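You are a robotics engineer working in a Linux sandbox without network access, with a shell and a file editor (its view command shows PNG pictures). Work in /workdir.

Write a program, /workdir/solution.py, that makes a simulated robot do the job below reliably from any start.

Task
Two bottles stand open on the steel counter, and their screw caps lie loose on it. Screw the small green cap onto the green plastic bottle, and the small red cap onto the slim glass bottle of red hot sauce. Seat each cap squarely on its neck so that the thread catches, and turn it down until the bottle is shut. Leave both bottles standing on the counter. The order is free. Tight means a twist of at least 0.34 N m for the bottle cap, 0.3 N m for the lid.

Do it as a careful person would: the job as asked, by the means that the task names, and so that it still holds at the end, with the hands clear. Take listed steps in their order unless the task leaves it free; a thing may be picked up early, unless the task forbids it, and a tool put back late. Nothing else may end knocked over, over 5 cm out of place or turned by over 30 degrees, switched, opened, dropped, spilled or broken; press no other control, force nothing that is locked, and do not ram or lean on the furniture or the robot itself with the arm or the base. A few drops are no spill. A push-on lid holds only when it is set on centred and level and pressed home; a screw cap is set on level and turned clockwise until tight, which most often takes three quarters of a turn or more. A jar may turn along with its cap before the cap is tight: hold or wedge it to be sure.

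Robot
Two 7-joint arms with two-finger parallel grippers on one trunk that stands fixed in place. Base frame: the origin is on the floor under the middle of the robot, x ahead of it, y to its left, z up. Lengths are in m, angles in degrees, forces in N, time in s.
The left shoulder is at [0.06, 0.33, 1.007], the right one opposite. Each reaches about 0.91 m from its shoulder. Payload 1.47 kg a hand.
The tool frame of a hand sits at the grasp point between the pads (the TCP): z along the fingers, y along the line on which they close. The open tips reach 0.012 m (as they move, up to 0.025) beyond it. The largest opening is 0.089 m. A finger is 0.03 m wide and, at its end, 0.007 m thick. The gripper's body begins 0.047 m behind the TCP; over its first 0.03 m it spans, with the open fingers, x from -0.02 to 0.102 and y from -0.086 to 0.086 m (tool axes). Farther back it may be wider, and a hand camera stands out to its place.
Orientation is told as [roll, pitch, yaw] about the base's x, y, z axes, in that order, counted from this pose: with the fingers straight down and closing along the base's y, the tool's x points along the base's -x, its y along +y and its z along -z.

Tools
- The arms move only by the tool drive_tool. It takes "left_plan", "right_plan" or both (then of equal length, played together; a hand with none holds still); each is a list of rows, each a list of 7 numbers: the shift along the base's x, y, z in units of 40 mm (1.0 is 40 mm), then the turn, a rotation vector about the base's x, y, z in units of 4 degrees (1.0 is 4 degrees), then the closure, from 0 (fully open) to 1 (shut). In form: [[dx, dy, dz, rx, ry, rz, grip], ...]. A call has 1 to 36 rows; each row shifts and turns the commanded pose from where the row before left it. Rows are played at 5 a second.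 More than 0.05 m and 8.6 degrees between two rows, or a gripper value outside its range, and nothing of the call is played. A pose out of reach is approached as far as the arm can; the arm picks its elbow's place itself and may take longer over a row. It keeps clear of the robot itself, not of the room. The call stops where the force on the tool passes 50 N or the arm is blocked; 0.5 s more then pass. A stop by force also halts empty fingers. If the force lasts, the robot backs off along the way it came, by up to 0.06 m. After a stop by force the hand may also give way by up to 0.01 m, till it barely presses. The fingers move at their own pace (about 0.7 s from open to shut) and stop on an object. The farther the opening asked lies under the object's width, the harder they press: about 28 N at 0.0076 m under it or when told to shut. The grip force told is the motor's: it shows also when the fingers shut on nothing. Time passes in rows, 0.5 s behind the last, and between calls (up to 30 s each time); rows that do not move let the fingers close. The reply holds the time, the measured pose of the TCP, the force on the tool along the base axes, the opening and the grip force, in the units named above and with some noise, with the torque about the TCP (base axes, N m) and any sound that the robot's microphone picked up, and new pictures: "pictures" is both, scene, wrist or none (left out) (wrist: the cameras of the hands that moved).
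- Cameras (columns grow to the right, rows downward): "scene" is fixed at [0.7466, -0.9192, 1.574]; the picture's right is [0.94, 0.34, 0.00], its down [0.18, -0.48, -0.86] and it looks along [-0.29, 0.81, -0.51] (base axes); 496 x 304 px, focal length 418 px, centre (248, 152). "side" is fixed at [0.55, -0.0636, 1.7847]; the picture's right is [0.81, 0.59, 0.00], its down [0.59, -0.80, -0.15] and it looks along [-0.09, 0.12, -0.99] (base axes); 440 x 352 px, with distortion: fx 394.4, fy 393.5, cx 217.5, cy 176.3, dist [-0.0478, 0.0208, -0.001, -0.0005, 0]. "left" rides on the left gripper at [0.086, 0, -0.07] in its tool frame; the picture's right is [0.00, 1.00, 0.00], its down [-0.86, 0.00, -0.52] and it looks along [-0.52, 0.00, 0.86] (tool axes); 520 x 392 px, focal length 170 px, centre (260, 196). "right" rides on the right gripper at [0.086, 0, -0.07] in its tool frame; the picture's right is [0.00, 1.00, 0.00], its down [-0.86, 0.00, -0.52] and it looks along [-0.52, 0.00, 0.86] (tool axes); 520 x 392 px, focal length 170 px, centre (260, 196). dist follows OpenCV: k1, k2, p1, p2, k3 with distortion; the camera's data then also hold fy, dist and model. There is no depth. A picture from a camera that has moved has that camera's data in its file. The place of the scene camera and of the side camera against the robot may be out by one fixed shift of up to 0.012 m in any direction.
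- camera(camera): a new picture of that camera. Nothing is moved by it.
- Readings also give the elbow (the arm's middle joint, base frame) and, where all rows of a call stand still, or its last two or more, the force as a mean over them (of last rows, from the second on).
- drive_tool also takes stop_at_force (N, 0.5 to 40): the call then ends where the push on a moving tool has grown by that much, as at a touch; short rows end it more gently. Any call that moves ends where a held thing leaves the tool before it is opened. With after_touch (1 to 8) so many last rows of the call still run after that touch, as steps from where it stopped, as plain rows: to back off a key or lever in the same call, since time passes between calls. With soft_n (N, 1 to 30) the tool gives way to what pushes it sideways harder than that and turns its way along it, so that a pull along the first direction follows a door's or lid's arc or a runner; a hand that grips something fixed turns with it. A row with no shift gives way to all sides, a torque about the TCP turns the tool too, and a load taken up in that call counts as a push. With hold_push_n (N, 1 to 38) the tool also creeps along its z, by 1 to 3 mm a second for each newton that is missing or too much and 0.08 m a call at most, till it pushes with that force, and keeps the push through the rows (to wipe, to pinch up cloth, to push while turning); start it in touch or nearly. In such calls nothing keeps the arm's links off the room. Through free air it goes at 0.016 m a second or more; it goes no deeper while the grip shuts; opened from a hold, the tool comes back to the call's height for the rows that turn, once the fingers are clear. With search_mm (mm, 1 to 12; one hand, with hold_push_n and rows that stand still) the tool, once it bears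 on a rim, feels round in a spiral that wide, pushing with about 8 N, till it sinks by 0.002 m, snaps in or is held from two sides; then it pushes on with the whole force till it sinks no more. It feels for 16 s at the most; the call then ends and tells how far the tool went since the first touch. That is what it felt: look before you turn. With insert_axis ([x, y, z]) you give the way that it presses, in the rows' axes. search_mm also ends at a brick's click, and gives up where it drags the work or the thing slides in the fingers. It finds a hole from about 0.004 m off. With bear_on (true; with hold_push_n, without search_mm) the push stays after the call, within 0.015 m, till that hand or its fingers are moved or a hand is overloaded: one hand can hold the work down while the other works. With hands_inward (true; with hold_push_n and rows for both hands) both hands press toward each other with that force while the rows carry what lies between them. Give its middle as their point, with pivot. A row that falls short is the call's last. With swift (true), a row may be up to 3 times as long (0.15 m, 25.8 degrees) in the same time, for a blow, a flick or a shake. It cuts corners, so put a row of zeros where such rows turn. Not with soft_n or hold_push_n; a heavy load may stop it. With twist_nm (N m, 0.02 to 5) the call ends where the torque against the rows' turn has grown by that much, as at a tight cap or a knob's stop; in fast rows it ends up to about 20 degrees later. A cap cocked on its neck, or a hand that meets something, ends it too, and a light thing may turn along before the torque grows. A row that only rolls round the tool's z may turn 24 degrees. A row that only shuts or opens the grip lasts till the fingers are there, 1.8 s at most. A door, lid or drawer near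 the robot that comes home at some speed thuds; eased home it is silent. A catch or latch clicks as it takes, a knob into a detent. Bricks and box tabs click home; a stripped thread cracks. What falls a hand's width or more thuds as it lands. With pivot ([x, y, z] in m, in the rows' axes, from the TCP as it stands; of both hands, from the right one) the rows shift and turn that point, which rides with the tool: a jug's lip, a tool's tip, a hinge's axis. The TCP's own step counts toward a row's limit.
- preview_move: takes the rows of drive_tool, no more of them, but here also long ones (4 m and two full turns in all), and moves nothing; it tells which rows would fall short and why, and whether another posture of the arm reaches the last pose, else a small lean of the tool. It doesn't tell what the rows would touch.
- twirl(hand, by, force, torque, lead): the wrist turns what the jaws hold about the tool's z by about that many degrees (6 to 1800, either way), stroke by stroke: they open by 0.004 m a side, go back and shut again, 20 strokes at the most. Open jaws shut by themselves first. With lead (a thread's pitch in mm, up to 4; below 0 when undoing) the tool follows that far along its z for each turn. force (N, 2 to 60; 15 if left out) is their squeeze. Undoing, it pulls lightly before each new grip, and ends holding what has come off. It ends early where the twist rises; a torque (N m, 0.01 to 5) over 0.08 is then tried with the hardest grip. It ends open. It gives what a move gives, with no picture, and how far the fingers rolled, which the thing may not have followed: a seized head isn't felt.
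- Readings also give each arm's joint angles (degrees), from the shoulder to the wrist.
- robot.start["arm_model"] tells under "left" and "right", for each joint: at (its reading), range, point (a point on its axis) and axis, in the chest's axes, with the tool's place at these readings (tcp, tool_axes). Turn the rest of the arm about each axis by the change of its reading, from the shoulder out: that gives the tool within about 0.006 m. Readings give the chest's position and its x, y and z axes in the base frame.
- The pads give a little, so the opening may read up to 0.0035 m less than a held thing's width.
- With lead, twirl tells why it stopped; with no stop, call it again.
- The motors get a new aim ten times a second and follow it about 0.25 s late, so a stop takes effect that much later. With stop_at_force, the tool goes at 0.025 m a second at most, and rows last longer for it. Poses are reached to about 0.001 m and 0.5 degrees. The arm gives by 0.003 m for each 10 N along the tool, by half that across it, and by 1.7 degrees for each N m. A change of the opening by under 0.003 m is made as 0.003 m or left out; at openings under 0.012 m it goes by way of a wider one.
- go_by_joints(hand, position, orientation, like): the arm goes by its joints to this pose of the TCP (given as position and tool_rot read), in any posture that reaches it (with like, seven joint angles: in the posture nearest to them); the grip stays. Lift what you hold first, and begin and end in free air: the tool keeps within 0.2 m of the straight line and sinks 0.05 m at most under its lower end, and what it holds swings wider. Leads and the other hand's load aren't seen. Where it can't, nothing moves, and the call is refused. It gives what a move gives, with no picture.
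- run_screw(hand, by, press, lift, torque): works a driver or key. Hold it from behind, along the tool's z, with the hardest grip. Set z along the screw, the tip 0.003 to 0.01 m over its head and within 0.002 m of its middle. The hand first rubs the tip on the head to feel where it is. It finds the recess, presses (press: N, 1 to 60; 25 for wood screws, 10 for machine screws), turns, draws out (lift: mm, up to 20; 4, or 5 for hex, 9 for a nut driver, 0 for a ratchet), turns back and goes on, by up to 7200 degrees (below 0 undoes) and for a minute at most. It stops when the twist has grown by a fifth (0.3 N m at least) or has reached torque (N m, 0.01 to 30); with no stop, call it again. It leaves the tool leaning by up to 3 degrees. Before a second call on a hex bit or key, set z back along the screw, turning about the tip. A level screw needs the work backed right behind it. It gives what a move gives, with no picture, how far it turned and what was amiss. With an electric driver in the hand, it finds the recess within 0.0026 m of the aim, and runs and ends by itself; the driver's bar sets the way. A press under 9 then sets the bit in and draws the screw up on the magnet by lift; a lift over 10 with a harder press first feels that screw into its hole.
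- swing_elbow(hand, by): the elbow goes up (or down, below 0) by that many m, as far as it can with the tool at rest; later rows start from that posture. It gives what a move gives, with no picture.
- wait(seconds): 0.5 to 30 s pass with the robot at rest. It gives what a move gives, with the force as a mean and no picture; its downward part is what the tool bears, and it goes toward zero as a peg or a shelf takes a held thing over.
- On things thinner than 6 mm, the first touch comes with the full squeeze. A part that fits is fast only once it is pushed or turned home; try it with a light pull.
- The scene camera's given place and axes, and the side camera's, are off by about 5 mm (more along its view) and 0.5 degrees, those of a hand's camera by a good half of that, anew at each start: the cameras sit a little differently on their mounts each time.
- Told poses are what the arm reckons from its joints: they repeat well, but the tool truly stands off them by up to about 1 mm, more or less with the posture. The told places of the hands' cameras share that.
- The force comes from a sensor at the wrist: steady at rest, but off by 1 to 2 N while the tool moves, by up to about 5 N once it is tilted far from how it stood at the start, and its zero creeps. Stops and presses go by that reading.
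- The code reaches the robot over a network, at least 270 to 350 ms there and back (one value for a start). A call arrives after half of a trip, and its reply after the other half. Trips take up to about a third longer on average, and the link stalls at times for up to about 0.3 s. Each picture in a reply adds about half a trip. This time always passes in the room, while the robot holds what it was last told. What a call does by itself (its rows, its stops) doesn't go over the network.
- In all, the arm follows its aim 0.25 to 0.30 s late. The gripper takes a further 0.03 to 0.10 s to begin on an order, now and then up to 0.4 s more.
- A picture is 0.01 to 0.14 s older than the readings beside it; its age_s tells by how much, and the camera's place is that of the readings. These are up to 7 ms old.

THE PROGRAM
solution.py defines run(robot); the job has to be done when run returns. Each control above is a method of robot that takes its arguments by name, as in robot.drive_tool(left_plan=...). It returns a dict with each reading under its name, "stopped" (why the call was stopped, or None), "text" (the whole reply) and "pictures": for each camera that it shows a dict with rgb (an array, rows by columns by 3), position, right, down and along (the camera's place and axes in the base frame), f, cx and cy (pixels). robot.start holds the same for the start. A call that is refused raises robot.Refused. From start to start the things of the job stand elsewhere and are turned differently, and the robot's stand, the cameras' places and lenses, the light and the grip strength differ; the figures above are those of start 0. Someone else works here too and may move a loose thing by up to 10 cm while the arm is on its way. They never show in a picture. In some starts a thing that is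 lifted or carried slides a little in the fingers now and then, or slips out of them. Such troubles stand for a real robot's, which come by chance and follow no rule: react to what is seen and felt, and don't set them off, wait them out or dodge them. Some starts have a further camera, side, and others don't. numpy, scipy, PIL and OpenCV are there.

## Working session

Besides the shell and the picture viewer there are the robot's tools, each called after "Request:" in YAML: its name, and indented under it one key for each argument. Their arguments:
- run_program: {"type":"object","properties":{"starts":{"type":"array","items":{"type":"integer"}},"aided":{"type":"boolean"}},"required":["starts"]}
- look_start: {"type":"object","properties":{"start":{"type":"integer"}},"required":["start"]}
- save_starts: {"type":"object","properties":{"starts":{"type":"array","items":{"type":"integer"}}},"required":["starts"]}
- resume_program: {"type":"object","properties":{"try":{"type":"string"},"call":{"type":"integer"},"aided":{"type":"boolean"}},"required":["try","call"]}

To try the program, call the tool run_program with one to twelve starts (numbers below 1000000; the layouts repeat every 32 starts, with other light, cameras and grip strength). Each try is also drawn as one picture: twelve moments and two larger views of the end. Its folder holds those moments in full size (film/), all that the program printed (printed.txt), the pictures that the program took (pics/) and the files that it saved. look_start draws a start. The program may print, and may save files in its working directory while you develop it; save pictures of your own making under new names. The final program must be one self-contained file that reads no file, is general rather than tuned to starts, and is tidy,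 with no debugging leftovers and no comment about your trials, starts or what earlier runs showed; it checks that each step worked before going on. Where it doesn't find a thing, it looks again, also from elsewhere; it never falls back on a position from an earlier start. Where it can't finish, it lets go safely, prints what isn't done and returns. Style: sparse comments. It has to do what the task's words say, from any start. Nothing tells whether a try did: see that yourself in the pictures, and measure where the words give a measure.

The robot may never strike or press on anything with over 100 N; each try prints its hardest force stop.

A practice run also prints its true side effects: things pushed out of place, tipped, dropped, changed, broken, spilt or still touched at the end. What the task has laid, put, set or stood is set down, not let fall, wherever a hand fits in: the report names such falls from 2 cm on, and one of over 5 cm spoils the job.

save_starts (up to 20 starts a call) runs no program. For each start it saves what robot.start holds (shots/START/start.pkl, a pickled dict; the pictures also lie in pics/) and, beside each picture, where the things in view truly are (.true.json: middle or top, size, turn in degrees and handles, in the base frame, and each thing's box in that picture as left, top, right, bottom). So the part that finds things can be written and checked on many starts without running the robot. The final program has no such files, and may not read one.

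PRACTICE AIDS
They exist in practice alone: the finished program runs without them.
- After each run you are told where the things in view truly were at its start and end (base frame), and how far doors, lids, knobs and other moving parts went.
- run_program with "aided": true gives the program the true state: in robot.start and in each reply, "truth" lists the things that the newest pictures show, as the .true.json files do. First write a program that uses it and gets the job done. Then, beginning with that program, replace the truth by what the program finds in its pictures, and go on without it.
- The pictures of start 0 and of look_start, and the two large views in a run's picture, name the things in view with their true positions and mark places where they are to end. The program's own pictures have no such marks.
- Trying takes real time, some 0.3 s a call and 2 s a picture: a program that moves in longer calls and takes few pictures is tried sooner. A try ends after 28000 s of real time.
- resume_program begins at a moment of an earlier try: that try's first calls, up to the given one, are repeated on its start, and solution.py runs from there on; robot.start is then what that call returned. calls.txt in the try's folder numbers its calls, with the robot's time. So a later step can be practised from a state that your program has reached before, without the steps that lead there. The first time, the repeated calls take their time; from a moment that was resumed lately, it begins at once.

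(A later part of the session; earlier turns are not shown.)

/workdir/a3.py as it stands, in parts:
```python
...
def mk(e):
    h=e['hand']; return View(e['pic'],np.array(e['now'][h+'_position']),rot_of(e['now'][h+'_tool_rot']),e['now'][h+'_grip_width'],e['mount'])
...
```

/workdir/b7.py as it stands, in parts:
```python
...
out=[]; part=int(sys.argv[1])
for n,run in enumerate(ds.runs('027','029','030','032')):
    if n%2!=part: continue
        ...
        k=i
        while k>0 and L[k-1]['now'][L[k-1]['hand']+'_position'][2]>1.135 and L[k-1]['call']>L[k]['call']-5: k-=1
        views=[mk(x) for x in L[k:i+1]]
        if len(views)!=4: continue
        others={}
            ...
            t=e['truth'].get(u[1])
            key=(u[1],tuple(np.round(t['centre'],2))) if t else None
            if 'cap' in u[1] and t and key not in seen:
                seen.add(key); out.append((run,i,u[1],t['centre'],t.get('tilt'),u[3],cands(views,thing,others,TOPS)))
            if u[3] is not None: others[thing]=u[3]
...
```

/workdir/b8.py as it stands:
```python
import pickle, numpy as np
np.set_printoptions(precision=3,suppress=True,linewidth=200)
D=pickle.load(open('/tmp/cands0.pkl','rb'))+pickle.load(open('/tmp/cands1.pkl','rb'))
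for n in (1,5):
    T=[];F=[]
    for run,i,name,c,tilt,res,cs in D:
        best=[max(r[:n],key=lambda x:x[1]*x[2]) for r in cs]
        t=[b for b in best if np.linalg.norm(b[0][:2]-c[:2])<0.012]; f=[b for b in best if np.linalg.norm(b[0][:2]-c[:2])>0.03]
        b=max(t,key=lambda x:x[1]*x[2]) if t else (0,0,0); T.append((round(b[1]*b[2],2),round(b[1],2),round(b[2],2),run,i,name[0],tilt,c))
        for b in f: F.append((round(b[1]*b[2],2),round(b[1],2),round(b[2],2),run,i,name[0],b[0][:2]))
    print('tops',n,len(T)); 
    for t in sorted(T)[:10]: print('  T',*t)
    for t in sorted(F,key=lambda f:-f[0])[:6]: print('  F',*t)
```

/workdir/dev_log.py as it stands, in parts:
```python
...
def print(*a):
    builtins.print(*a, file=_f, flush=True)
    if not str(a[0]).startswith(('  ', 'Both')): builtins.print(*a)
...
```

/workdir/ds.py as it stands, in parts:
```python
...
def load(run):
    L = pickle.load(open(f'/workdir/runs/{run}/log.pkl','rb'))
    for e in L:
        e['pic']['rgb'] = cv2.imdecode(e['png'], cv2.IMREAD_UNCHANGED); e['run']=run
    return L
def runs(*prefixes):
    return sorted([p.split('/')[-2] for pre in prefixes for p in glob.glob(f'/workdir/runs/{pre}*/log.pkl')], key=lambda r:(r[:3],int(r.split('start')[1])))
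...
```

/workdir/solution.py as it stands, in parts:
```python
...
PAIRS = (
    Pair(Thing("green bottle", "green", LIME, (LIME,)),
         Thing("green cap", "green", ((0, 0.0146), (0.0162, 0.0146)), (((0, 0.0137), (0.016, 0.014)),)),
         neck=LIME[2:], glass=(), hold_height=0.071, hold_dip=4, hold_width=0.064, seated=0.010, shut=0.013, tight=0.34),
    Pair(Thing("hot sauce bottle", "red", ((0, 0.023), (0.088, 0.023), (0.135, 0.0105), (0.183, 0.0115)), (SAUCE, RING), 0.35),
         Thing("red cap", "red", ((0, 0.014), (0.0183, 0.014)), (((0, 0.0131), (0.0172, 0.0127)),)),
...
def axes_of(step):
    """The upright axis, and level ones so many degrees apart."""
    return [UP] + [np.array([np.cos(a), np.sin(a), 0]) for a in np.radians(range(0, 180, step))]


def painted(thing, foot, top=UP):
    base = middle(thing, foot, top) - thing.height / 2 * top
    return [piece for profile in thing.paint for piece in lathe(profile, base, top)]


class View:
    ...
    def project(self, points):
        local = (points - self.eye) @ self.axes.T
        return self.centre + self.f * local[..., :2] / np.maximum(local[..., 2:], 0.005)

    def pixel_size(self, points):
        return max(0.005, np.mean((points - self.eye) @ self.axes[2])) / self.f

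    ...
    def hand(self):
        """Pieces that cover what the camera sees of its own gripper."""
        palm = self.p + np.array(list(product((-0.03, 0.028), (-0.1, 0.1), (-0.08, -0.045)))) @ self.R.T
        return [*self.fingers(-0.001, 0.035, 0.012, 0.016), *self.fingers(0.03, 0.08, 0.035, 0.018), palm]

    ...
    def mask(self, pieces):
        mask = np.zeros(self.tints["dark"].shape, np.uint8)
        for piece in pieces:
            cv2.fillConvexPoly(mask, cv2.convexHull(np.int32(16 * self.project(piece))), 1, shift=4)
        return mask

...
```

View /workdir/v/a.png

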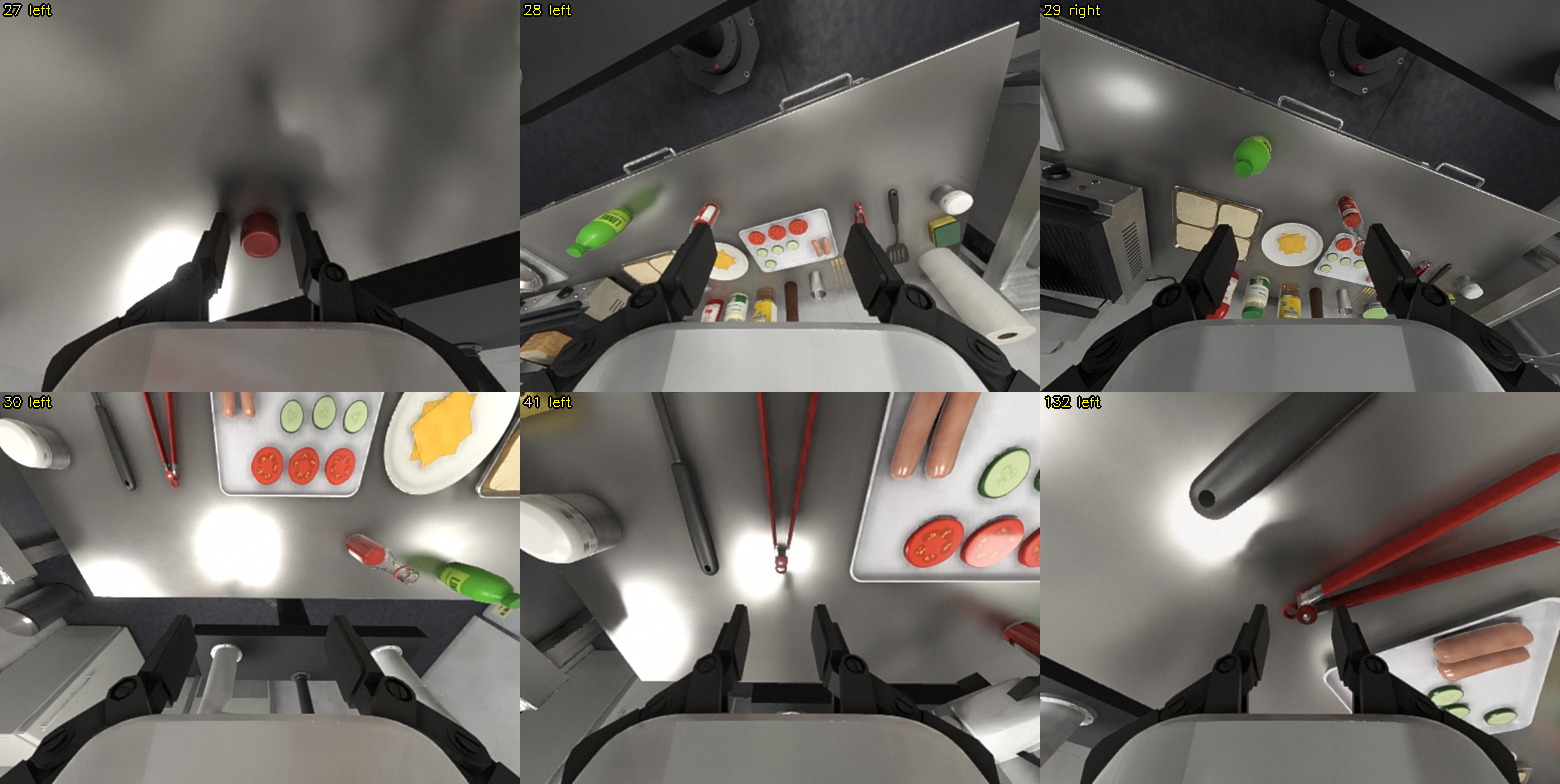

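View /workdir/runs/035_start79/film.png

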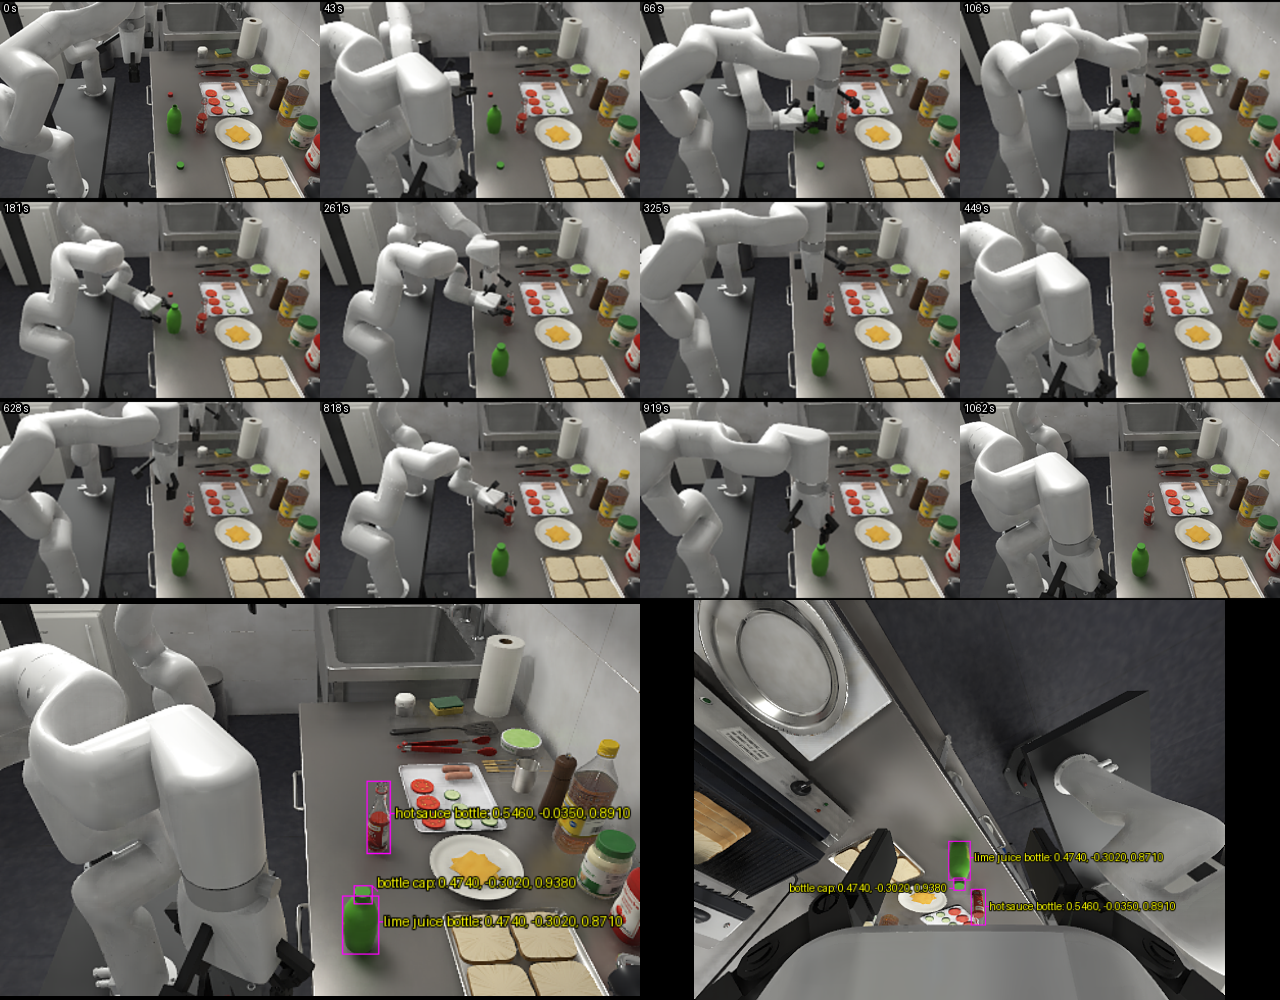

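```bash
cd /workdir && export OMP_NUM_THREADS=1 && python - <<'EOF'
s=open('b7.py').read()
s=s.replace("ds.runs('027','029','030','032')","ds.runs('034','035_start79','035_start87','035_start75','030_start47')")
s=s.replace("""        while k>0 and L[k-1]['now'][L[k-1]['hand']+'_position'][2]>1.135 and L[k-1]['call']>L[k]['call']-5: k-=1
""","""        while k>0 and L[k-1]['now'][L[k-1]['hand']+'_position'][2]>1.135 and L[k-1]['call']>L[k]['call']-5 and i-k<9: k-=1
""").replace("if len(views)!=4: continue","if len(views)<6: continue").replace("key=(u[1],tuple(np.round(t['centre'],2))) if t else None","key=(u[1],len(views),tuple(np.round(t['centre'],2))) if t else None").replace("out.append((run,i,u[1]","out.append((run,(i,len(views)),u[1]")
open('b7b.py','w').write(s)
EOF
time (python b7b.py 0 & python b7b.py 1; wait); sed -i 's/for n in (1,5)/for n in (5,)/; s/\[:10\]/[:16]/; s/\[:6\]/[:12]/' b8.py; python b8.py
```

```text
tops 5 100
  T 0 0 0 034_start50 (17, 6) g 102 [0.343, -0.233, 0.676]
  T 0 0 0 034_start50 (19, 8) g 102 [0.343, -0.233, 0.676]
  T 0 0 0 034_start50 (21, 10) g 102 [0.343, -0.233, 0.676]
  T 0 0 0 034_start65 (45, 8) r 90 [0.894, 0.206, 0.818]
  T 0 0 0 034_start65 (47, 10) r 90 [0.894, 0.206, 0.818]
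  T 0 0 0 034_start65 (58, 6) r 90 [0.894, 0.206, 0.818]
  T 0 0 0 035_start79 (33, 6) r 0 [1.0, -0.05, 1.067]
  T 0 0 0 035_start79 (35, 8) r 0 [1.0, -0.05, 1.067]
  T 0 0 0 035_start79 (65, 10) r 0 [1.0, -0.05, 1.067]
  T 0.29 0.58 0.5 030_start47 (45, 6) r 90 [0.453, 0.317, 0.814]
  T 0.32 0.6 0.53 030_start47 (47, 8) r 90 [0.453, 0.317, 0.814]
  T 0.35 0.62 0.56 030_start47 (21, 10) g 90 [0.628, -0.135, 0.815]
  T 0.35 0.63 0.56 030_start47 (49, 10) r 90 [0.453, 0.317, 0.814]
  T 0.35 0.64 0.55 030_start47 (79, 6) r 0 [0.474, 0.311, 0.809]
  T 0.37 0.69 0.53 034_start45 (52, 10) g 90 [0.677, -0.08, 0.815]
  T 0.38 0.63 0.6 030_start47 (17, 6) g 90 [0.628, -0.135, 0.815]
  F 0.29 0.55 0.53 035_start79 (65, 10) r [0.674 0.364]
  F 0.28 0.56 0.5 035_start79 (35, 8) r [0.673 0.364]
  F 0.28 0.56 0.5 035_start79 (35, 8) r [0.673 0.364]
  F 0.27 0.53 0.5 034_start47 (55, 10) r [0.673 0.365]
  F 0.26 0.54 0.48 030_start47 (83, 10) r [0.673 0.365]
  F 0.26 0.52 0.5 034_start50 (21, 10) r [0.728 0.365]
  F 0.26 0.52 0.5 034_start50 (21, 10) r [0.728 0.365]
  F 0.26 0.52 0.5 034_start50 (80, 10) r [0.728 0.365]
  F 0.26 0.52 0.5 034_start50 (80, 10) r [0.728 0.365]
  F 0.26 0.52 0.5 034_start50 (80, 10) r [0.728 0.365]
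  F 0.25 0.52 0.48 030_start47 (21, 10) r [0.673 0.365]
  F 0.25 0.51 0.49 030_start47 (49, 10) r [0.676 0.367]
real	3m36.226s
user	5m38.118s
sys	0m1.167s
```

```bash
cd /workdir && export OMP_NUM_THREADS=1 && cat > b11.py <<'EOF'
import ds, pickle, sys, time
from solution import *
from a3 import mk
def stats(view, pieces, colour):
    inside, free = view.mask(pieces), view.mask(view.hand()) == 0
    near = free & (cv2.distanceTransform(1 - inside, cv2.DIST_L2, 3) < 0.012 / view.pixel_size(pieces[0]))
    shape, tint = inside[near] > 0, view.tints[colour][near]
    if min(shape.sum(), (~shape).sum()) < 15 or (np.abs(view.project(pieces[0]) - view.centre) > view.centre).any(): return 0,0,0,0
    agreement = np.mean((shape - shape.mean()) * tint) / (shape.std() * (tint.std() + 0.01))
    t=tint[shape]; hi=np.percentile(t,80)+0.01
    return (shape.sum() / inside.sum()) ** 2, agreement, np.percentile(t,25)/hi, np.mean(t>0.35*hi)
D=pickle.load(open('/tmp/cands0.pkl','rb'))+pickle.load(open('/tmp/cands1.pkl','rb'))
CAP={p.cap.name:p.cap for p in PAIRS}; TOPS=axes_of(45); cache={}
T=[];F=[]
for run,(i,n),name,c,tilt,res,cs in D:
    if run not in cache: cache={run:ds.load(run)}
    views=[mk(x) for x in cache[run][i-n+1:i+1]]; cap=CAP[name]; best={}
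    for row in cs:
        k=int(np.argmax([x[1]*x[2] for x in row])); foot,l,q=row[k]
        if l<0.4: continue
        d=np.linalg.norm(foot[:2]-c[:2]); key='T' if d<0.012 else tuple(np.round(foot,2)) if d>0.03 else None
        if key and l*q>best.get(key,[0])[0]: best[key]=(l*q,l,foot,k)
    for key,(s,l,foot,k) in best.items():
        w,a,lo,fill=np.transpose([stats(v,painted(cap,foot,TOPS[k]),cap.colour) for v in views])
        (T if key=='T' else F).append(np.r_[s,l,w@lo/w.sum(),w@fill/w.sum(),a[w>.5].max() if (w>.5).any() else 0,np.median(a[w>.5])])
T,F=np.array(T),np.array(F); print(len(T),len(F))
for k,nm in enumerate(('prod','like','lo','fill','amax','amed')): print(nm,np.sort(T[:,k])[:6].round(2),np.sort(F[:,k])[-6:].round(2))
EOF
python b11.py
```

```text
91 91
prod [0.29 0.32 0.35 0.35 0.35 0.37] [0.26 0.26 0.26 0.27 0.28 0.29]
like [0.58 0.59 0.6  0.62 0.63 0.63] [0.52 0.53 0.53 0.54 0.55 0.56]
lo [0.26 0.26 0.28 0.31 0.32 0.33] [0.84 0.85 0.85 0.87 0.87 0.88]
fill [0.62 0.69 0.7  0.71 0.71 0.74] [0.97 0.97 0.97 0.98 0.98 0.98]
amax [0.78 0.82 0.82 0.82 0.82 0.82] [0.73 0.73 0.74 0.76 0.79 0.83]
amed [0.59 0.67 0.68 0.7  0.7  0.71] [0.62 0.63 0.63 0.63 0.64 0.67]
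```

```bash
cd /workdir && cat build.sh && wc -l src/*.py && cat src/1_base.py
```

```text
#!/bin/sh
# build.sh [log] [extra.py]
cd /workdir
cat src/1_base.py src/2_plan.py src/3_see.py src/4_job.py > solution.py
[ "$1" = log ] && cat dev_log.py >> solution.py
[ -n "$2" ] && cat "$2" >> solution.py
python -c "import ast;ast.parse(open('solution.py').read())" && wc -l solution.py
  268 src/1_base.py
  340 src/2_plan.py
  235 src/3_see.py
  405 src/4_job.py
 1248 total
"""Screws the green cap onto the lime bottle and the red cap onto the hot sauce bottle.

One hand holds a bottle from the side and watches its neck, while the other
takes the cap from above, seats it and turns it tight.
"""
import warnings
from contextlib import contextmanager
from copy import copy
from dataclasses import dataclass, replace
from functools import lru_cache, partial
from itertools import islice, product

import cv2
import numpy as np
from numpy.linalg import norm
from scipy.ndimage import gaussian_filter1d, map_coordinates
from scipy.spatial.transform import Rotation

UP = np.array([0.0, 0.0, 1.0])
DOWN = np.diag([-1.0, 1.0, -1.0])
OTHER = {"left": "right", "right": "left"}
SIDE = {"left": 1, "right": -1}
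COUNTER = 0.80
OPEN = 0.089
PICK_OPENING = 0.046
TWIRL_OPENING = 0.040
ANY_WAY = (0.024, 0.011)  # the middle and the play of the widths at which a cap can be held
BACK = 0.09  # a side grip begins this far behind the bottle
RISE = 0.19  # and this much higher
DEEP = 0.004  # a held bottle's axis lies this far beyond the TCP
ABOVE = 0.23  # a pick begins this far over the cap
LOW = 0.03  # the hand tilts this far over the cap
LEAN = 35  # a hand that leans so far reaches farther, and up to a tray's rim
TILTS = (55, -35)  # a cap is tipped over by taking it at the first and setting it down at the second
HOVER = 0.03  # height of a carried cap over the rim
AWAY = 0.06  # the hand leaves the neck by this much before it swings
LIFTS = (0.004, 0.028)  # a bottle is carried just off the counter, or over a cap
ASTRAY = 0.035  # a bottle that was moved farther is put back
CLEAR = 0.008
STATIONS = ((0.42, 0.22, -20), (0.58, 0.19, 180), (0.44, 0.22, 180), (0.58, 0.40, 180), (0.42, 0.42, -45))  # x, y, yaw
YAWS = np.arange(-180, 180, 15)
PROBES = (0, 0.0012, -0.0012, 0.0001)  # offsets along the pads at which the cap is tried
ROUNDS = 40
PATIENCE = 8  # rounds in a row that may end in trouble
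REGION = ((0.30, -0.60), (0.86, 0.60))  # the part of the counter that the hands can work on
STEP = 0.0002  # spacing of the samples across an outline
SURE = 0.3  # the least quality of a fit that is believed


class Trouble(Exception):
    """A step did not work; the job starts over from a fresh look."""


@dataclass(frozen=True)
class Thing:
    """A round thing and its coloured parts, given by (height, radius) pairs from its foot up."""
    name: str
    colour: str
    profile: tuple
    paint: tuple
    plain: float = 0.5  # how well its colour must follow its shape in a picture

    @property
    def height(self):
        return self.profile[-1][0]

    @property
    def radius(self):
        return max(r for _, r in self.profile)

    def balls(self, foot):
        """Spheres (centre, radius) that cover the thing."""
        if self.height < 2 * self.radius:
            return np.array([np.r_[foot + 0.003 * UP, 0.019]])
        z = np.linspace(0.8 * self.radius, self.height - 0.01, 13)
        r = np.maximum(np.interp(z, *zip(*self.profile)) + 0.001, 0.017)
        return np.c_[foot + z[:, None] * UP, r]


@dataclass(frozen=True)
class Pair:
    bottle: Thing
    cap: Thing
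    neck: tuple  # the coloured part by which the neck is measured
    glass: tuple  # the part that distorts what is behind it
    hold_height: float
    hold_dip: float
    hold_width: float
    seated: float  # how far the cap's edge lies under the rim before it is turned
    shut: float  # the same when it is tight
    tight: float

    def grip_point(self, foot, R):
        return foot + self.hold_height * UP - DEEP * R[..., 2] * (1, 1, 0)

    def hover_point(self, foot):
        return foot + (self.bottle.height + HOVER + tip_reach(2 * self.cap.radius)) * UP


LIME = ((0, 0.026), (0.031, 0.031), (0.057, 0.0326), (0.094, 0.0307), (0.104, 0.0271), (0.117, 0.0218),
        (0.127, 0.0106), (0.143, 0.0108))
SAUCE = ((0.005, 0.0222), (0.078, 0.0222), (0.0781, 0.0186), (0.091, 0.0186))
RING = ((0.1634, 0.0133), (0.1667, 0.0133))
PAIRS = (
    Pair(Thing("green bottle", "green", LIME, (LIME,)),
         Thing("green cap", "green", ((0, 0.0146), (0.0162, 0.0146)), (((0, 0.0137), (0.016, 0.014)),)),
         neck=LIME[2:], glass=(), hold_height=0.071, hold_dip=4, hold_width=0.064, seated=0.010, shut=0.013, tight=0.34),
    Pair(Thing("hot sauce bottle", "red", ((0, 0.023), (0.088, 0.023), (0.135, 0.0105), (0.183, 0.0115)), (SAUCE, RING), 0.35),
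         Thing("red cap", "red", ((0, 0.014), (0.0183, 0.014)), (((0, 0.0131), (0.0172, 0.0127)),)),
         neck=RING, glass=((0.1675, 0.0125), (0.183, 0.0125)), hold_height=0.089, hold_dip=3, hold_width=0.0455,
         seated=0.0115, shut=0.0143, tight=0.30),
)


def unit(v):
    return v / (norm(v, axis=-1, keepdims=True) + 1e-12)


def rot_of(angles):
    return Rotation.from_euler("xyz", angles, degrees=True).as_matrix() @ DOWN


def angles_of(R):
    with warnings.catch_warnings():
        warnings.simplefilter("ignore")
        return Rotation.from_matrix(R @ DOWN.T).as_euler("xyz", degrees=True)


def top_rot(yaw, tilt=0):
    """Fingers down; a tilt raises the camera's side."""
    return rot_of(np.stack(np.broadcast_arrays(0, tilt, yaw), -1))


def side_rot(yaw, dip):
    """Fingers level along yaw, with the camera on top."""
    return rot_of([0, 90 - dip, yaw + 180])


def tip_reach(width):
    """How far the finger tips stand out beyond the TCP."""
    return np.sqrt(0.055 ** 2 - (width / 2 - 0.009) ** 2) - 0.030


def pick_point(foot, R=DOWN):
    """The TCP at which the fingers stand on the counter round a cap."""
    depth = (0.015 * np.abs(R[..., 2, :1]) - 0.017) / R[..., 2, 2:]
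    return foot + 0.017 * UP + (depth - tip_reach(PICK_OPENING)) * R[..., 2]


def at_height(p, z):
    return p * (1, 1, 0) + z * UP


def apart(a, b):
    """The gap between two sets of spheres."""
    return (norm(a[:, None, :3] - b[:, :3], axis=-1) - a[:, 3:] - b[:, 3]).min(initial=1.0)


class Arm:
    """Kinematics of one arm, for many postures at once."""

    def __init__(self, start, hand):
        model = start["arm_model"][hand]
        chest, origin = np.array(start["chest axes"], float).T, np.array(start["chest position"], float)
        axes = np.array(model["axis"]) @ chest.T
        self.side = SIDE[hand]
        self.zero = np.radians(model["at"])
        self.low, self.high = np.radians(model["range"]).T
        self.points = np.array(model["point"]) @ chest.T + origin
        self.axes = axes / norm(axes, axis=1)[:, None]
        self.cross = np.array([np.cross(np.eye(3), a) for a in self.axes])
        self.tcp = chest @ model["tcp"] + origin
        self.R = Rotation.from_matrix(chest @ np.array(model["tool_axes"]).T).as_matrix()

    def forward(self, q):
        """TCP, tool axes, joint points and joint axes."""
        d = (q - self.zero)[..., None, None]
        turns = np.eye(3) + np.sin(d) * self.cross + (1 - np.cos(d)) * (self.cross @ self.cross)
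        R, t, points, axes = np.eye(3) + 0 * turns[..., 0, :, :], 0.0, [], []
        for i in range(7):
            points.append(R @ self.points[i] + t)
            axes.append(R @ self.axes[i])
            R = R @ turns[..., i, :, :]
            t = points[i] - R @ self.points[i]
        return R @ self.tcp + t, R @ self.R, np.stack(points, -2), np.stack(axes, -2)

    def inverse(self, p, R, q, rounds=12):
        """Postures near q with the same elbow swing; NaN where the pose is out of reach."""
        q = np.array(q, float)
        lost = np.isnan(q).any(-1)
        q[lost] = self.zero
        for _ in range(rounds):
            at, rot, points, axes = self.forward(q)
            miss = np.concatenate([p - at, 0.3 * Rotation.from_matrix(R @ rot.swapaxes(-1, -2)).as_rotvec()], -1)
            off = norm(miss, axis=-1)
            if off.max() < 2e-4:
                break
            J = np.concatenate([np.cross(axes, at[..., None, :] - points), 0.3 * axes], -1)
            J[..., 2, :] = 0
            step = (J @ np.linalg.solve(J.swapaxes(-1, -2) @ J + 2e-4 * np.eye(6), miss[..., None]))[..., 0]
            q += step / np.maximum(1, np.abs(step).max(-1, keepdims=True) / 0.4)
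        q[lost | (off > 1e-3)] = np.nan
        return q

    def posture(self, p, R, swing=0.0):
        """Elbow-up postures for the given poses."""
        level = R[..., 2, 2] > -0.5
        wrist = p - 0.25 * R[..., 2] - self.points[0]
        bearing = -self.side * np.degrees(np.arctan2(wrist[..., 1], wrist[..., 0]))
        seed = np.stack(np.broadcast_arrays(bearing - 0.85 * swing, 20, swing, 110, 180 * level, 65, 180 * level), -1)
        q = self.inverse(p, R, np.radians(seed), rounds=30)
        return (q + np.pi) % (2 * np.pi) - np.pi

    def slack(self, q):
        """Degrees to the nearest joint limit, stretched elbow or straight wrist."""
        room = np.minimum(q - self.low, self.high - q).min(-1)
        room = np.minimum(room, np.minimum(q[..., 3] - np.radians(46), q[..., 5] - np.radians(10)))
        return np.nan_to_num(np.degrees(room), nan=-99.0)


@lru_cache(maxsize=None)
def hand_shape(width):
    """Boxes that cover the gripper in the tool frame, and points along their edges."""
    y, tip = width / 2, tip_reach(width)
    boxes = [((-0.027, -0.047, -0.075), (0.027, 0.047, -0.047)), ((-0.038, -0.052, -0.15), (0.038, 0.052, -0.075)),
             ((-0.06, -0.022, -0.125), (-0.035, 0.022, -0.078)), ((0.07, -0.016, -0.08), (0.103, 0.016, -0.06)),
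             ((0.075, -0.016, -0.1), (0.113, 0.016, -0.072)), ((0.035, -0.006, -0.125), (0.085, 0.006, -0.09))]
    finger = [(y, y + 0.011, tip - 0.035, tip), (y, y + 0.024, tip - 0.05, tip - 0.035),
              (y, y + 0.034, tip - 0.066, tip - 0.05), (0.0, 0.066 + 0.45 * y, -0.1, tip - 0.066)]
    for inner, outer, back, front in finger:
        boxes += [((-0.016, inner, back), (0.016, outer, front)), ((-0.016, -outer, back), (0.016, -inner, front))]
    points = [p for low, high in boxes
              for p in product(*(np.linspace(a, b, int((b - a) / 0.025) + 2) for a, b in zip(low, high)))]
    return np.array(boxes), np.array(points)


class Body:
    """The room that an arm and its hand take up in one posture."""

    def __init__(self, arm, q, width):
        self.arm, self.q = arm, q
        self.p, self.R, at, axes = arm.forward(q)
        self.boxes, points = hand_shape(round(width, 3))
        self.points = np.c_[points @ self.R.T + self.p, np.zeros(len(points))]
        forearm = at[5] + axes[4] * ((at[3] - at[5]) @ axes[4])
        housing = at[5] + 0.06 * arm.side * axes[5]
        heel = at[6] - 0.11 * self.R[:, 2]
        links = [(at[1], at[1], 0.11, 1), (at[1], at[3], 0.09, 9), (at[3], forearm, 0.08, 3), (forearm, at[5], 0.06, 10),
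                 ((forearm + at[5]) / 2, housing, 0.055, 6), (housing, at[5], 0.055, 3), (at[5], heel, 0.05, 3),
                 (heel, at[6], 0.046, 4)]
        self.balls = np.vstack([np.linspace((*a, r), (*b, r), count) for a, b, r, count in links])

    def hand_gap(self, balls):
        local = (balls[:, :3] - self.p) @ self.R
        beyond = np.maximum(self.boxes[:, None, 0] - local, local - self.boxes[:, None, 1])
        return (norm(np.maximum(beyond, 0), axis=-1) - balls[:, 3]).min(initial=1.0)

    def gap(self, balls, other=None):
        """Distance to the spheres and to the other arm, whose elbow may drift a little."""
        gap = min(self.hand_gap(balls), apart(self.balls, balls))
        if other:
            gap = min(gap, min(self.gap(other.balls), other.hand_gap(self.balls)) - 0.015)
            if norm(self.p - other.p) < 0.35:
                gap = min(gap, self.hand_gap(other.points))
        return gap

    def lowest(self):
        return min(self.points[:, 2].min(), (self.balls[1:, 2] - self.balls[1:, 3]).min())
```

```bash
cd /workdir && cat src/2_plan.py
```

```text
@dataclass
class Pick:
    """How a hand stands round a cap, and how it carries the cap away."""
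    hand: str
    yaw: float
    lean: float  # its tilt on the way down and up
    tilt: float  # and at the counter
    bodies: list  # from the counter up into free air
    height: float = 0.0
    spin: float = 0.0
    over: Body = None  # in free air above where the cap goes


@dataclass
class Shift:
    """A cap's move to another place on the counter."""
    cap: Thing
    pick: Pick
    release: Pick
    place: np.ndarray

    def turned(self, top):
        return top_rot(self.release.yaw, self.release.tilt) @ top_rot(self.pick.yaw, self.pick.tilt).T @ top


@dataclass
class Hold:
    """A side grip on a bottle, the place it takes the bottle to, and the other hand's part."""
    pair: Pair
    hand: str
    yaw: float
    R: np.ndarray
    cost: float
    way: np.ndarray  # postures from the grip back and up into free air
    place: np.ndarray = None
    lift: float = 0.0
    body: Body = None
    pick: Pick = None


def spread(places, gap):
    """The places in their order, less those that lie near an earlier one."""
    kept = []
    for place in places:
        if all(norm(place - other) > gap for other in kept):
            kept.append(place)
    return kept


class Planner:
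    """Chooses grips and ways that keep clear of the things and of the other arm."""

    def __init__(self, start):
        self.arms = {hand: Arm(start, hand) for hand in OTHER}
        self.parked = {hand: Body(arm, arm.posture(np.array([0.30, 0.60 * arm.side, 1.15]), top_rot(-60 * arm.side)), OPEN)
                       for hand, arm in self.arms.items()}
        self.at = {}
        self.top = {}  # where the closed end of a cap points, if not up
        self.free = np.zeros((2, 2))
        self.failed = []  # grips that ended in trouble, as (thing, its place, yaw)

    def note(self, found):
        """Takes in new places; the counter counts as bare in the stretch that the things first spanned."""
        if found and not self.at:
            feet = np.array(list(found.values()))[:, :2]
            self.free = np.array([feet.min(0) - (0.005, 0.12), feet.max(0) + (0.005, 0.12)])
            self.cap_line = feet[-1, 0]
        self.at.update(found)

    def lay(self, cap, foot, top):
        self.at[cap], self.top[cap] = foot, top
        if top[2] > 0.5:
            del self.top[cap]

    def obstacles(self, *but):
        return np.vstack([np.empty((0, 4))] + [t.balls(foot) for t, foot in self.at.items() if t not in but])

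    def clearance(self, hand, postures, width, balls, other=None):
        arm = self.arms[hand]
        if arm.slack(np.array(postures)).min() < 3:
            return -1.0
        return min(Body(arm, q, width).gap(balls, other or self.parked[OTHER[hand]]) for q in postures)

    def swing_is_clear(self, hand, q, balls, other=None):
        """Whether the arm can go by its joints between its park and this posture."""
        park = self.parked[hand].q
        way = [Body(self.arms[hand], q, OPEN) for q in np.linspace(park, q, int(np.abs(q - park).max() / 0.2) + 5)]
        return all(b.lowest() > COUNTER + 0.1 and b.gap(balls, other or self.parked[OTHER[hand]]) > 0.015 for b in way)

    def outside(self, places):
        """How far the places lie beyond the bare stretch."""
        return norm(places[..., :2] - np.clip(places[..., :2], *self.free), axis=-1)

    def fail(self, thing, yaw):
        self.failed.append((thing, self.at[thing], yaw))

    def failures(self, thing, yaws=0, within=180):
        """How often grips along such lines have failed on the thing where it now is."""
        return sum(np.abs((yaws - yaw + 90) % 180 - 90) < within
                   for t, foot, yaw in self.failed if t == thing and norm(foot - self.at[thing]) < 0.02)

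    def room(self, thing, places):
        """How far the places are from all other things."""
        return np.min([norm(places - p, axis=-1) for t, p in self.at.items() if t != thing], axis=0, initial=1.0)

    def places(self, thing):
        """The thing's own place, then the vacant ones."""
        foot, steps = self.at[thing], np.arange(-0.3, 0.31, 0.025)
        places = at_height(foot + np.array([(x, y, 0) for x in steps for y in steps]), COUNTER)
        vacant = (self.outside(places) == 0) & (self.room(thing, places) > 0.11) & (norm(places - foot, axis=1) > 0.01)
        return np.vstack([foot, places[vacant]])

    def way_out(self, hand, point, R, q):
        way = [q]
        for back, up in ((BACK / 2, 0), (BACK, 0), (BACK, RISE / 3), (BACK, 2 * RISE / 3), (BACK, RISE)):
            way.append(self.arms[hand].inverse(point - back * R[..., 2] + up * UP, R, way[-1]))
        return np.array(way)

    def side_grips(self, hand, pair):
        """The best posture for each direction from which the hand can take the bottle."""
        arm, balls = self.arms[hand], self.obstacles(pair.bottle)
        yaws, swings = np.meshgrid(np.arange(-85.0, 86, 5), np.arange(-45.0, 46, 15), indexing="ij")
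        R = np.array([side_rot(yaw, pair.hold_dip) for yaw in yaws.flat])
        point = pair.grip_point(self.at[pair.bottle], R)
        ways = self.way_out(hand, point, R, arm.posture(point, R, swings.ravel()))
        slack = arm.slack(ways).min(0).reshape(yaws.shape)
        costs = 0.04 * np.maximum(0, 22 - slack) + 0.003 * np.abs(swings) + 0.003 * np.abs(yaws)
        costs += 0.3 * self.failures(pair.bottle, yaws, 12)
        holds = []
        for i in np.ravel_multi_index((range(len(yaws)), costs.argmin(1)), yaws.shape):
            if slack.flat[i] < 6 or Body(arm, ways[0, i], OPEN).lowest() < COUNTER + CLEAR:
                continue
            gap = self.clearance(hand, ways[:, i], OPEN, balls)
            if gap > CLEAR and self.swing_is_clear(hand, ways[-1, i], self.obstacles()):
                holds.append(Hold(pair, hand, yaws.flat[i], R[i], costs.flat[i] + 40 * max(0, 0.03 - gap), ways[:, i]))
        return holds

    def carry(self, hold, place):
        """The hold with the bottle taken straight to place, if nothing is in the way there or out."""
        pair, arm, lift = hold.pair, self.arms[hold.hand], 0.0
        foot, balls, way = self.at[pair.bottle], self.obstacles(pair.bottle), hold.way[:1]
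        if norm(place - foot) > 0.005:
            feet = np.linspace(foot, place, int(norm(place - foot) / 0.025) + 2)
            for lift in LIFTS:
                gaps = [apart(pair.bottle.balls(f + lift * UP), balls) for f in feet]
                if min(gaps[1:]) > min(CLEAR, gaps[0]):
                    break
            else:
                return None
            way = arm.inverse(pair.grip_point(feet, hold.R), hold.R, np.tile(way, (len(feet), 1)))
            if self.clearance(hold.hand, way, 2 * pair.bottle.radius, balls) < CLEAR:
                return None
            out = self.way_out(hold.hand, pair.grip_point(place, hold.R), hold.R, way[-1])
            if self.clearance(hold.hand, out, OPEN, balls) < CLEAR:
                return None
            if not self.swing_is_clear(hold.hand, out[-1], np.vstack([balls, pair.bottle.balls(place)])):
                return None
        body = Body(arm, way[-1], 2 * pair.bottle.radius)
        return replace(hold, place=place, lift=lift, body=body, cost=hold.cost + 1.5 * (lift > LIFTS[0]))

    def picks(self, hand, foot, balls, lean=0, tilt=0, yaws=YAWS):
        """Ways to come down over a cap and to stand round it."""
        arm, R = self.arms[hand], top_rot(yaws, lean)
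        way = [arm.posture(pick_point(foot, R) + ABOVE * UP, R)]
        steps = [(up, lean) for up in np.linspace(ABOVE, LOW, 4)[1:]]
        steps += [(LOW, angle) for angle in np.linspace(lean, tilt, 4)[1:] if tilt != lean]
        for up, angle in [*steps, (0, tilt)]:
            R = top_rot(yaws, angle)
            way.insert(0, arm.inverse(pick_point(foot, R) + up * UP, R, way[0]))
        way = np.array(way)
        fit = (arm.slack(way).min(0) > 3) & (np.abs(way[..., 6]).max(0) < np.radians(160))
        picks = [Pick(hand, yaws[i], lean, tilt, [Body(arm, q, PICK_OPENING) for q in way[:, i]]) for i in np.flatnonzero(fit)]
        return [pick for pick in picks if min(b.gap(balls) for b in pick.bodies) > CLEAR]

    def route(self, pick, over, heights, balls, other=None):
        """The pick with the lowest carry that takes its cap to below a posture, if there is one."""
        arm, start = self.arms[pick.hand], pick.bodies[-1]
        spin = Rotation.from_matrix(over.R @ start.R.T).as_rotvec()[2]
        spin += 2 * np.pi * np.round((arm.side * (over.q[6] - over.q[0] - start.q[6] + start.q[0]) - spin) / (2 * np.pi))
        parts = np.linspace(0, 1, int(norm(over.p - start.p) / 0.03 + abs(spin) / 0.4) + 3)[:, None]
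        R = Rotation.from_rotvec(parts * spin * UP).as_matrix() @ start.R
        for height in heights if self.swing_is_clear(pick.hand, start.q, balls, other) else ():
            line = at_height(start.p + parts * (over.p - start.p), height - 0.012)  # the cap may hang low
            way = arm.inverse(line, R, start.q + parts * (over.q - start.q))
            if self.clearance(pick.hand, way, 0.03, balls, other) > CLEAR:
                return replace(pick, height=height, spin=np.degrees(spin), over=over)
        return None

    def over_neck(self, hold):
        """The other hand's posture high over the neck, if it has room to twirl there."""
        pair, hand = hold.pair, OTHER[hold.hand]
        arm, point = self.arms[hand], pair.hover_point(hold.place)
        for R in (top_rot(hold.yaw + 180), top_rot(hold.yaw)):
            q = arm.posture(point, R)
            if arm.slack(q) > 6 and abs(q[6]) < np.radians(130):
                low = arm.inverse(point - (HOVER + pair.seated) * UP, R, q)
                sweep = [np.r_[low[:6], roll] for roll in np.radians(range(-165, 180, 30))]
                balls, away = self.obstacles(pair.bottle, pair.cap), arm.inverse(point + AWAY * UP, R, q)
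                if (self.clearance(hand, sweep + [away], TWIRL_OPENING, balls, hold.body) > 0.002
                        and self.swing_is_clear(hand, away, np.vstack([balls, pair.bottle.balls(hold.place)]), hold.body)):
                    return Body(arm, away, OPEN)
        return None

    def fetch(self, hold, picks):
        """The hold with the pick that best brings the cap over the held bottle."""
        pair = hold.pair
        balls = np.vstack([self.obstacles(pair.bottle, pair.cap), pair.bottle.balls(hold.place)])
        gaps = [p.bodies[0].gap(balls, hold.body) for p in picks]
        over = self.over_neck(hold) if max(gaps) > CLEAR else None
        if over is None:
            return None
        costs = [40 * max(0, 0.03 - gap) + 0.15 * abs(p.bodies[0].q[6] - over.q[6]) for p, gap in zip(picks, gaps)]
        for i in [i for i in np.argsort(costs) if gaps[i] > CLEAR][:6]:
            if min(b.gap(balls, hold.body) for b in picks[i].bodies) > CLEAR:
                pick = self.route(picks[i], over, over.p[2] - np.array([0.055, 0.03, 0]), balls, hold.body)
                if pick:
                    return replace(hold, pick=pick, cost=hold.cost + costs[i])
        return None

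    def capping(self, pair, tries=500):
        """The cheapest way to hold the bottle and bring its cap."""
        foot, cap, options = self.at[pair.bottle], self.at[pair.cap], []
        places = self.places(pair.bottle)
        places = places[norm(places - cap, axis=1) > 0.11]
        for hand in OTHER:
            picks = self.picks(OTHER[hand], cap, self.obstacles(pair.bottle, pair.cap))
            if not picks or not len(places):
                continue
            elbows = self.arms[OTHER[hand]].posture(pair.hover_point(places), np.tile(DOWN, (len(places), 1, 1)))[:, 3]
            for hold, place in product(self.side_grips(hand, pair), places[np.nan_to_num(elbows) > np.radians(53)]):
                far = norm(place - foot)
                options.append((hold.cost + 0.4 * (far > 0) + 5 * far, hold, place, picks))
        best = None
        for cost, hold, place, picks in sorted(options, key=lambda option: option[0])[:tries]:
            if best and best.cost < cost + 0.25:
                break
            hold = self.carry(replace(hold, cost=cost), place)
            hold = hold and self.fetch(hold, picks)
            if hold and (not best or hold.cost < best.cost):
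                best = hold
        return best

    def unease(self, cap, pick):
        """The cost of a pick: for a cramped arm, for fingers near other things or out among the dishes."""
        low = pick.bodies[0]
        slack = self.arms[pick.hand].slack(np.array([body.q for body in pick.bodies])).min()
        fingers = self.outside(low.p + np.outer((-0.035, 0.035), low.R[:, 1])).max()
        return (fingers / 0.02 + self.outside(low.p - 0.1 * low.R[:, 2]) / 0.06
                - min(40, slack) / 40 - min(0.04, low.gap(self.obstacles(cap))) / 0.02)

    def moves(self, cap, lean, tilts, yaws):
        """Ways to take a cap to a vacant place, with the hand at the given tilts at both ends."""
        foot, top, balls = self.at[cap], self.top.get(cap, UP), self.obstacles(cap)
        places = self.places(cap)[1:]
        costs = norm(places - foot, axis=1) + 2 * np.abs(places[:, 0] - self.cap_line) - 2 * np.minimum(self.room(cap, places), 0.2)
        drops = np.array([ABOVE - (2 * LOW if self.outside(foot) else LOW), 0.09, 0])
        picks = {hand: [(self.unease(cap, p) + 2 * self.failures(cap, p.yaw, 20) + 2 * abs(np.prod(top @ top_rot(p.yaw)[:, :2])), p)
                        for p in self.picks(hand, foot, balls, lean, tilts[0], yaws)] for hand in OTHER}
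        hands = sorted(filter(picks.get, OTHER), key=lambda hand: min(cost for cost, _ in picks[hand]))
        for place, hand in product(spread(places[np.argsort(costs)], 0.07), hands):
            releases = [(self.unease(cap, p), p) for p in self.picks(hand, place, balls, lean, tilts[1])]
            if tilts[1] < 0:  # the next pick has to come from the opposite side
                onward = [p.yaw % 360 - 180 for p in self.picks(hand, place, balls)]
                releases = [(cost + 2 * (p.yaw not in onward), p) for cost, p in releases]
            ways = [(a + b + 0.15 * abs(pick.bodies[-1].q[6] - release.bodies[-1].q[6]), pick, release)
                    for (a, pick), (b, release) in product(picks[hand], releases)]
            for _, pick, release in sorted(ways, key=lambda way: way[0])[:6]:
                over = release.bodies[-1]
                pick = self.route(pick, over, over.p[2] - drops, balls)
                if pick and self.swing_is_clear(hand, over.q, balls):
                    yield Shift(cap, pick, release, place)
                    break

    def tipping(self, cap):
        """A move that tips a cap a quarter turn towards upright."""
        top = self.top[cap]
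        if top[2] < -0.5:
            return next(self.moves(cap, 0, TILTS, YAWS), None)
        return next(self.moves(cap, 0, (0, TILTS[0]), np.degrees([np.arctan2(-top[1], -top[0])])), None)

    def advance(self, pair, tries=500):
        """Caps the bottle, or tips its cap if that does not lie upright; among the dishes only an easy pick is made."""
        cap = pair.cap
        if self.outside(self.at[cap]) and (self.top.get(cap, UP)[2] < -0.5 or self.failures(cap)):
            return None
        return self.tipping(cap) if cap in self.top else self.capping(pair, tries)

    def imagine(self, thing, place, top=UP):
        ahead = copy(self)
        ahead.at, ahead.top = dict(self.at), dict(self.top)
        ahead.lay(thing, place, top)
        return ahead

    def fetching(self, pair):
        """A move of the cap after which the work on this pair can advance, or that at least brings it in."""
        cap, stray = pair.cap, self.outside(self.at[pair.cap]) > 0
        leans = (LEAN, 0) if stray else (0, LEAN)
        shifts = list(islice((shift for lean in leans for shift in self.moves(cap, lean, (lean, lean), YAWS)), 8))
        useful = (shift for shift in shifts
                  if self.imagine(cap, shift.place, shift.turned(self.top.get(cap, UP))).advance(pair, tries=150))
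        return next(useful, shifts[0] if shifts and stray else None)

    def clearing(self, pair, lift, helps):
        """A move of either bottle after which the planner finds what helps this pair."""
        options = []
        for moved in (p for p in PAIRS if p.bottle in self.at):
            holds = sorted((h for hand in OTHER for h in self.side_grips(hand, moved)), key=lambda h: h.cost)
            for place in self.places(moved.bottle)[1:] if holds else ():
                room = min(0.25, self.room(moved.bottle, place))
                options.append((0.3 * norm(place - self.at[moved.bottle]) - room, holds, place))
        tried = []
        for _, holds, place in sorted(options, key=lambda option: option[0]):
            if any(h is holds and norm(place - p) < 0.06 for h, p in tried):
                continue
            move = next(filter(None, (self.carry(hold, place) for hold in holds)), None)
            if move and move.lift <= lift:
                tried.append((holds, place))
                if helps(self.imagine(move.pair.bottle, place), pair):
                    return move
        return None

    def steps(self, pairs):
        """Candidates for the next step, from the most direct to the most roundabout."""
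        direct = [step for step in map(self.advance, pairs) if step]
        yield from sorted(direct, key=lambda step: getattr(step, "cost", 0))
        yield from (self.clearing(pair, LIFTS[0], partial(Planner.advance, tries=150)) for pair in pairs)
        yield from map(self.fetching, pairs)
        yield from (self.clearing(pair, LIFTS[1], partial(Planner.advance, tries=150)) for pair in pairs)
        yield from (self.clearing(pair, LIFTS[1], Planner.fetching) for pair in pairs)

    def next_step(self, pairs):
        return next(filter(None, self.steps(pairs)), None)

    def homing(self, pair, home):
        """A move that puts the bottle back, or as near to that as there is room."""
        holds = sorted((h for hand in OTHER for h in self.side_grips(hand, pair)), key=lambda h: h.cost)
        offsets = sorted(product((-0.02, 0, 0.02), (-0.02, 0, 0.02), (0,)), key=norm)
        return next(filter(None, (self.carry(hold, home + offset) for offset in offsets for hold in holds)), None)
```

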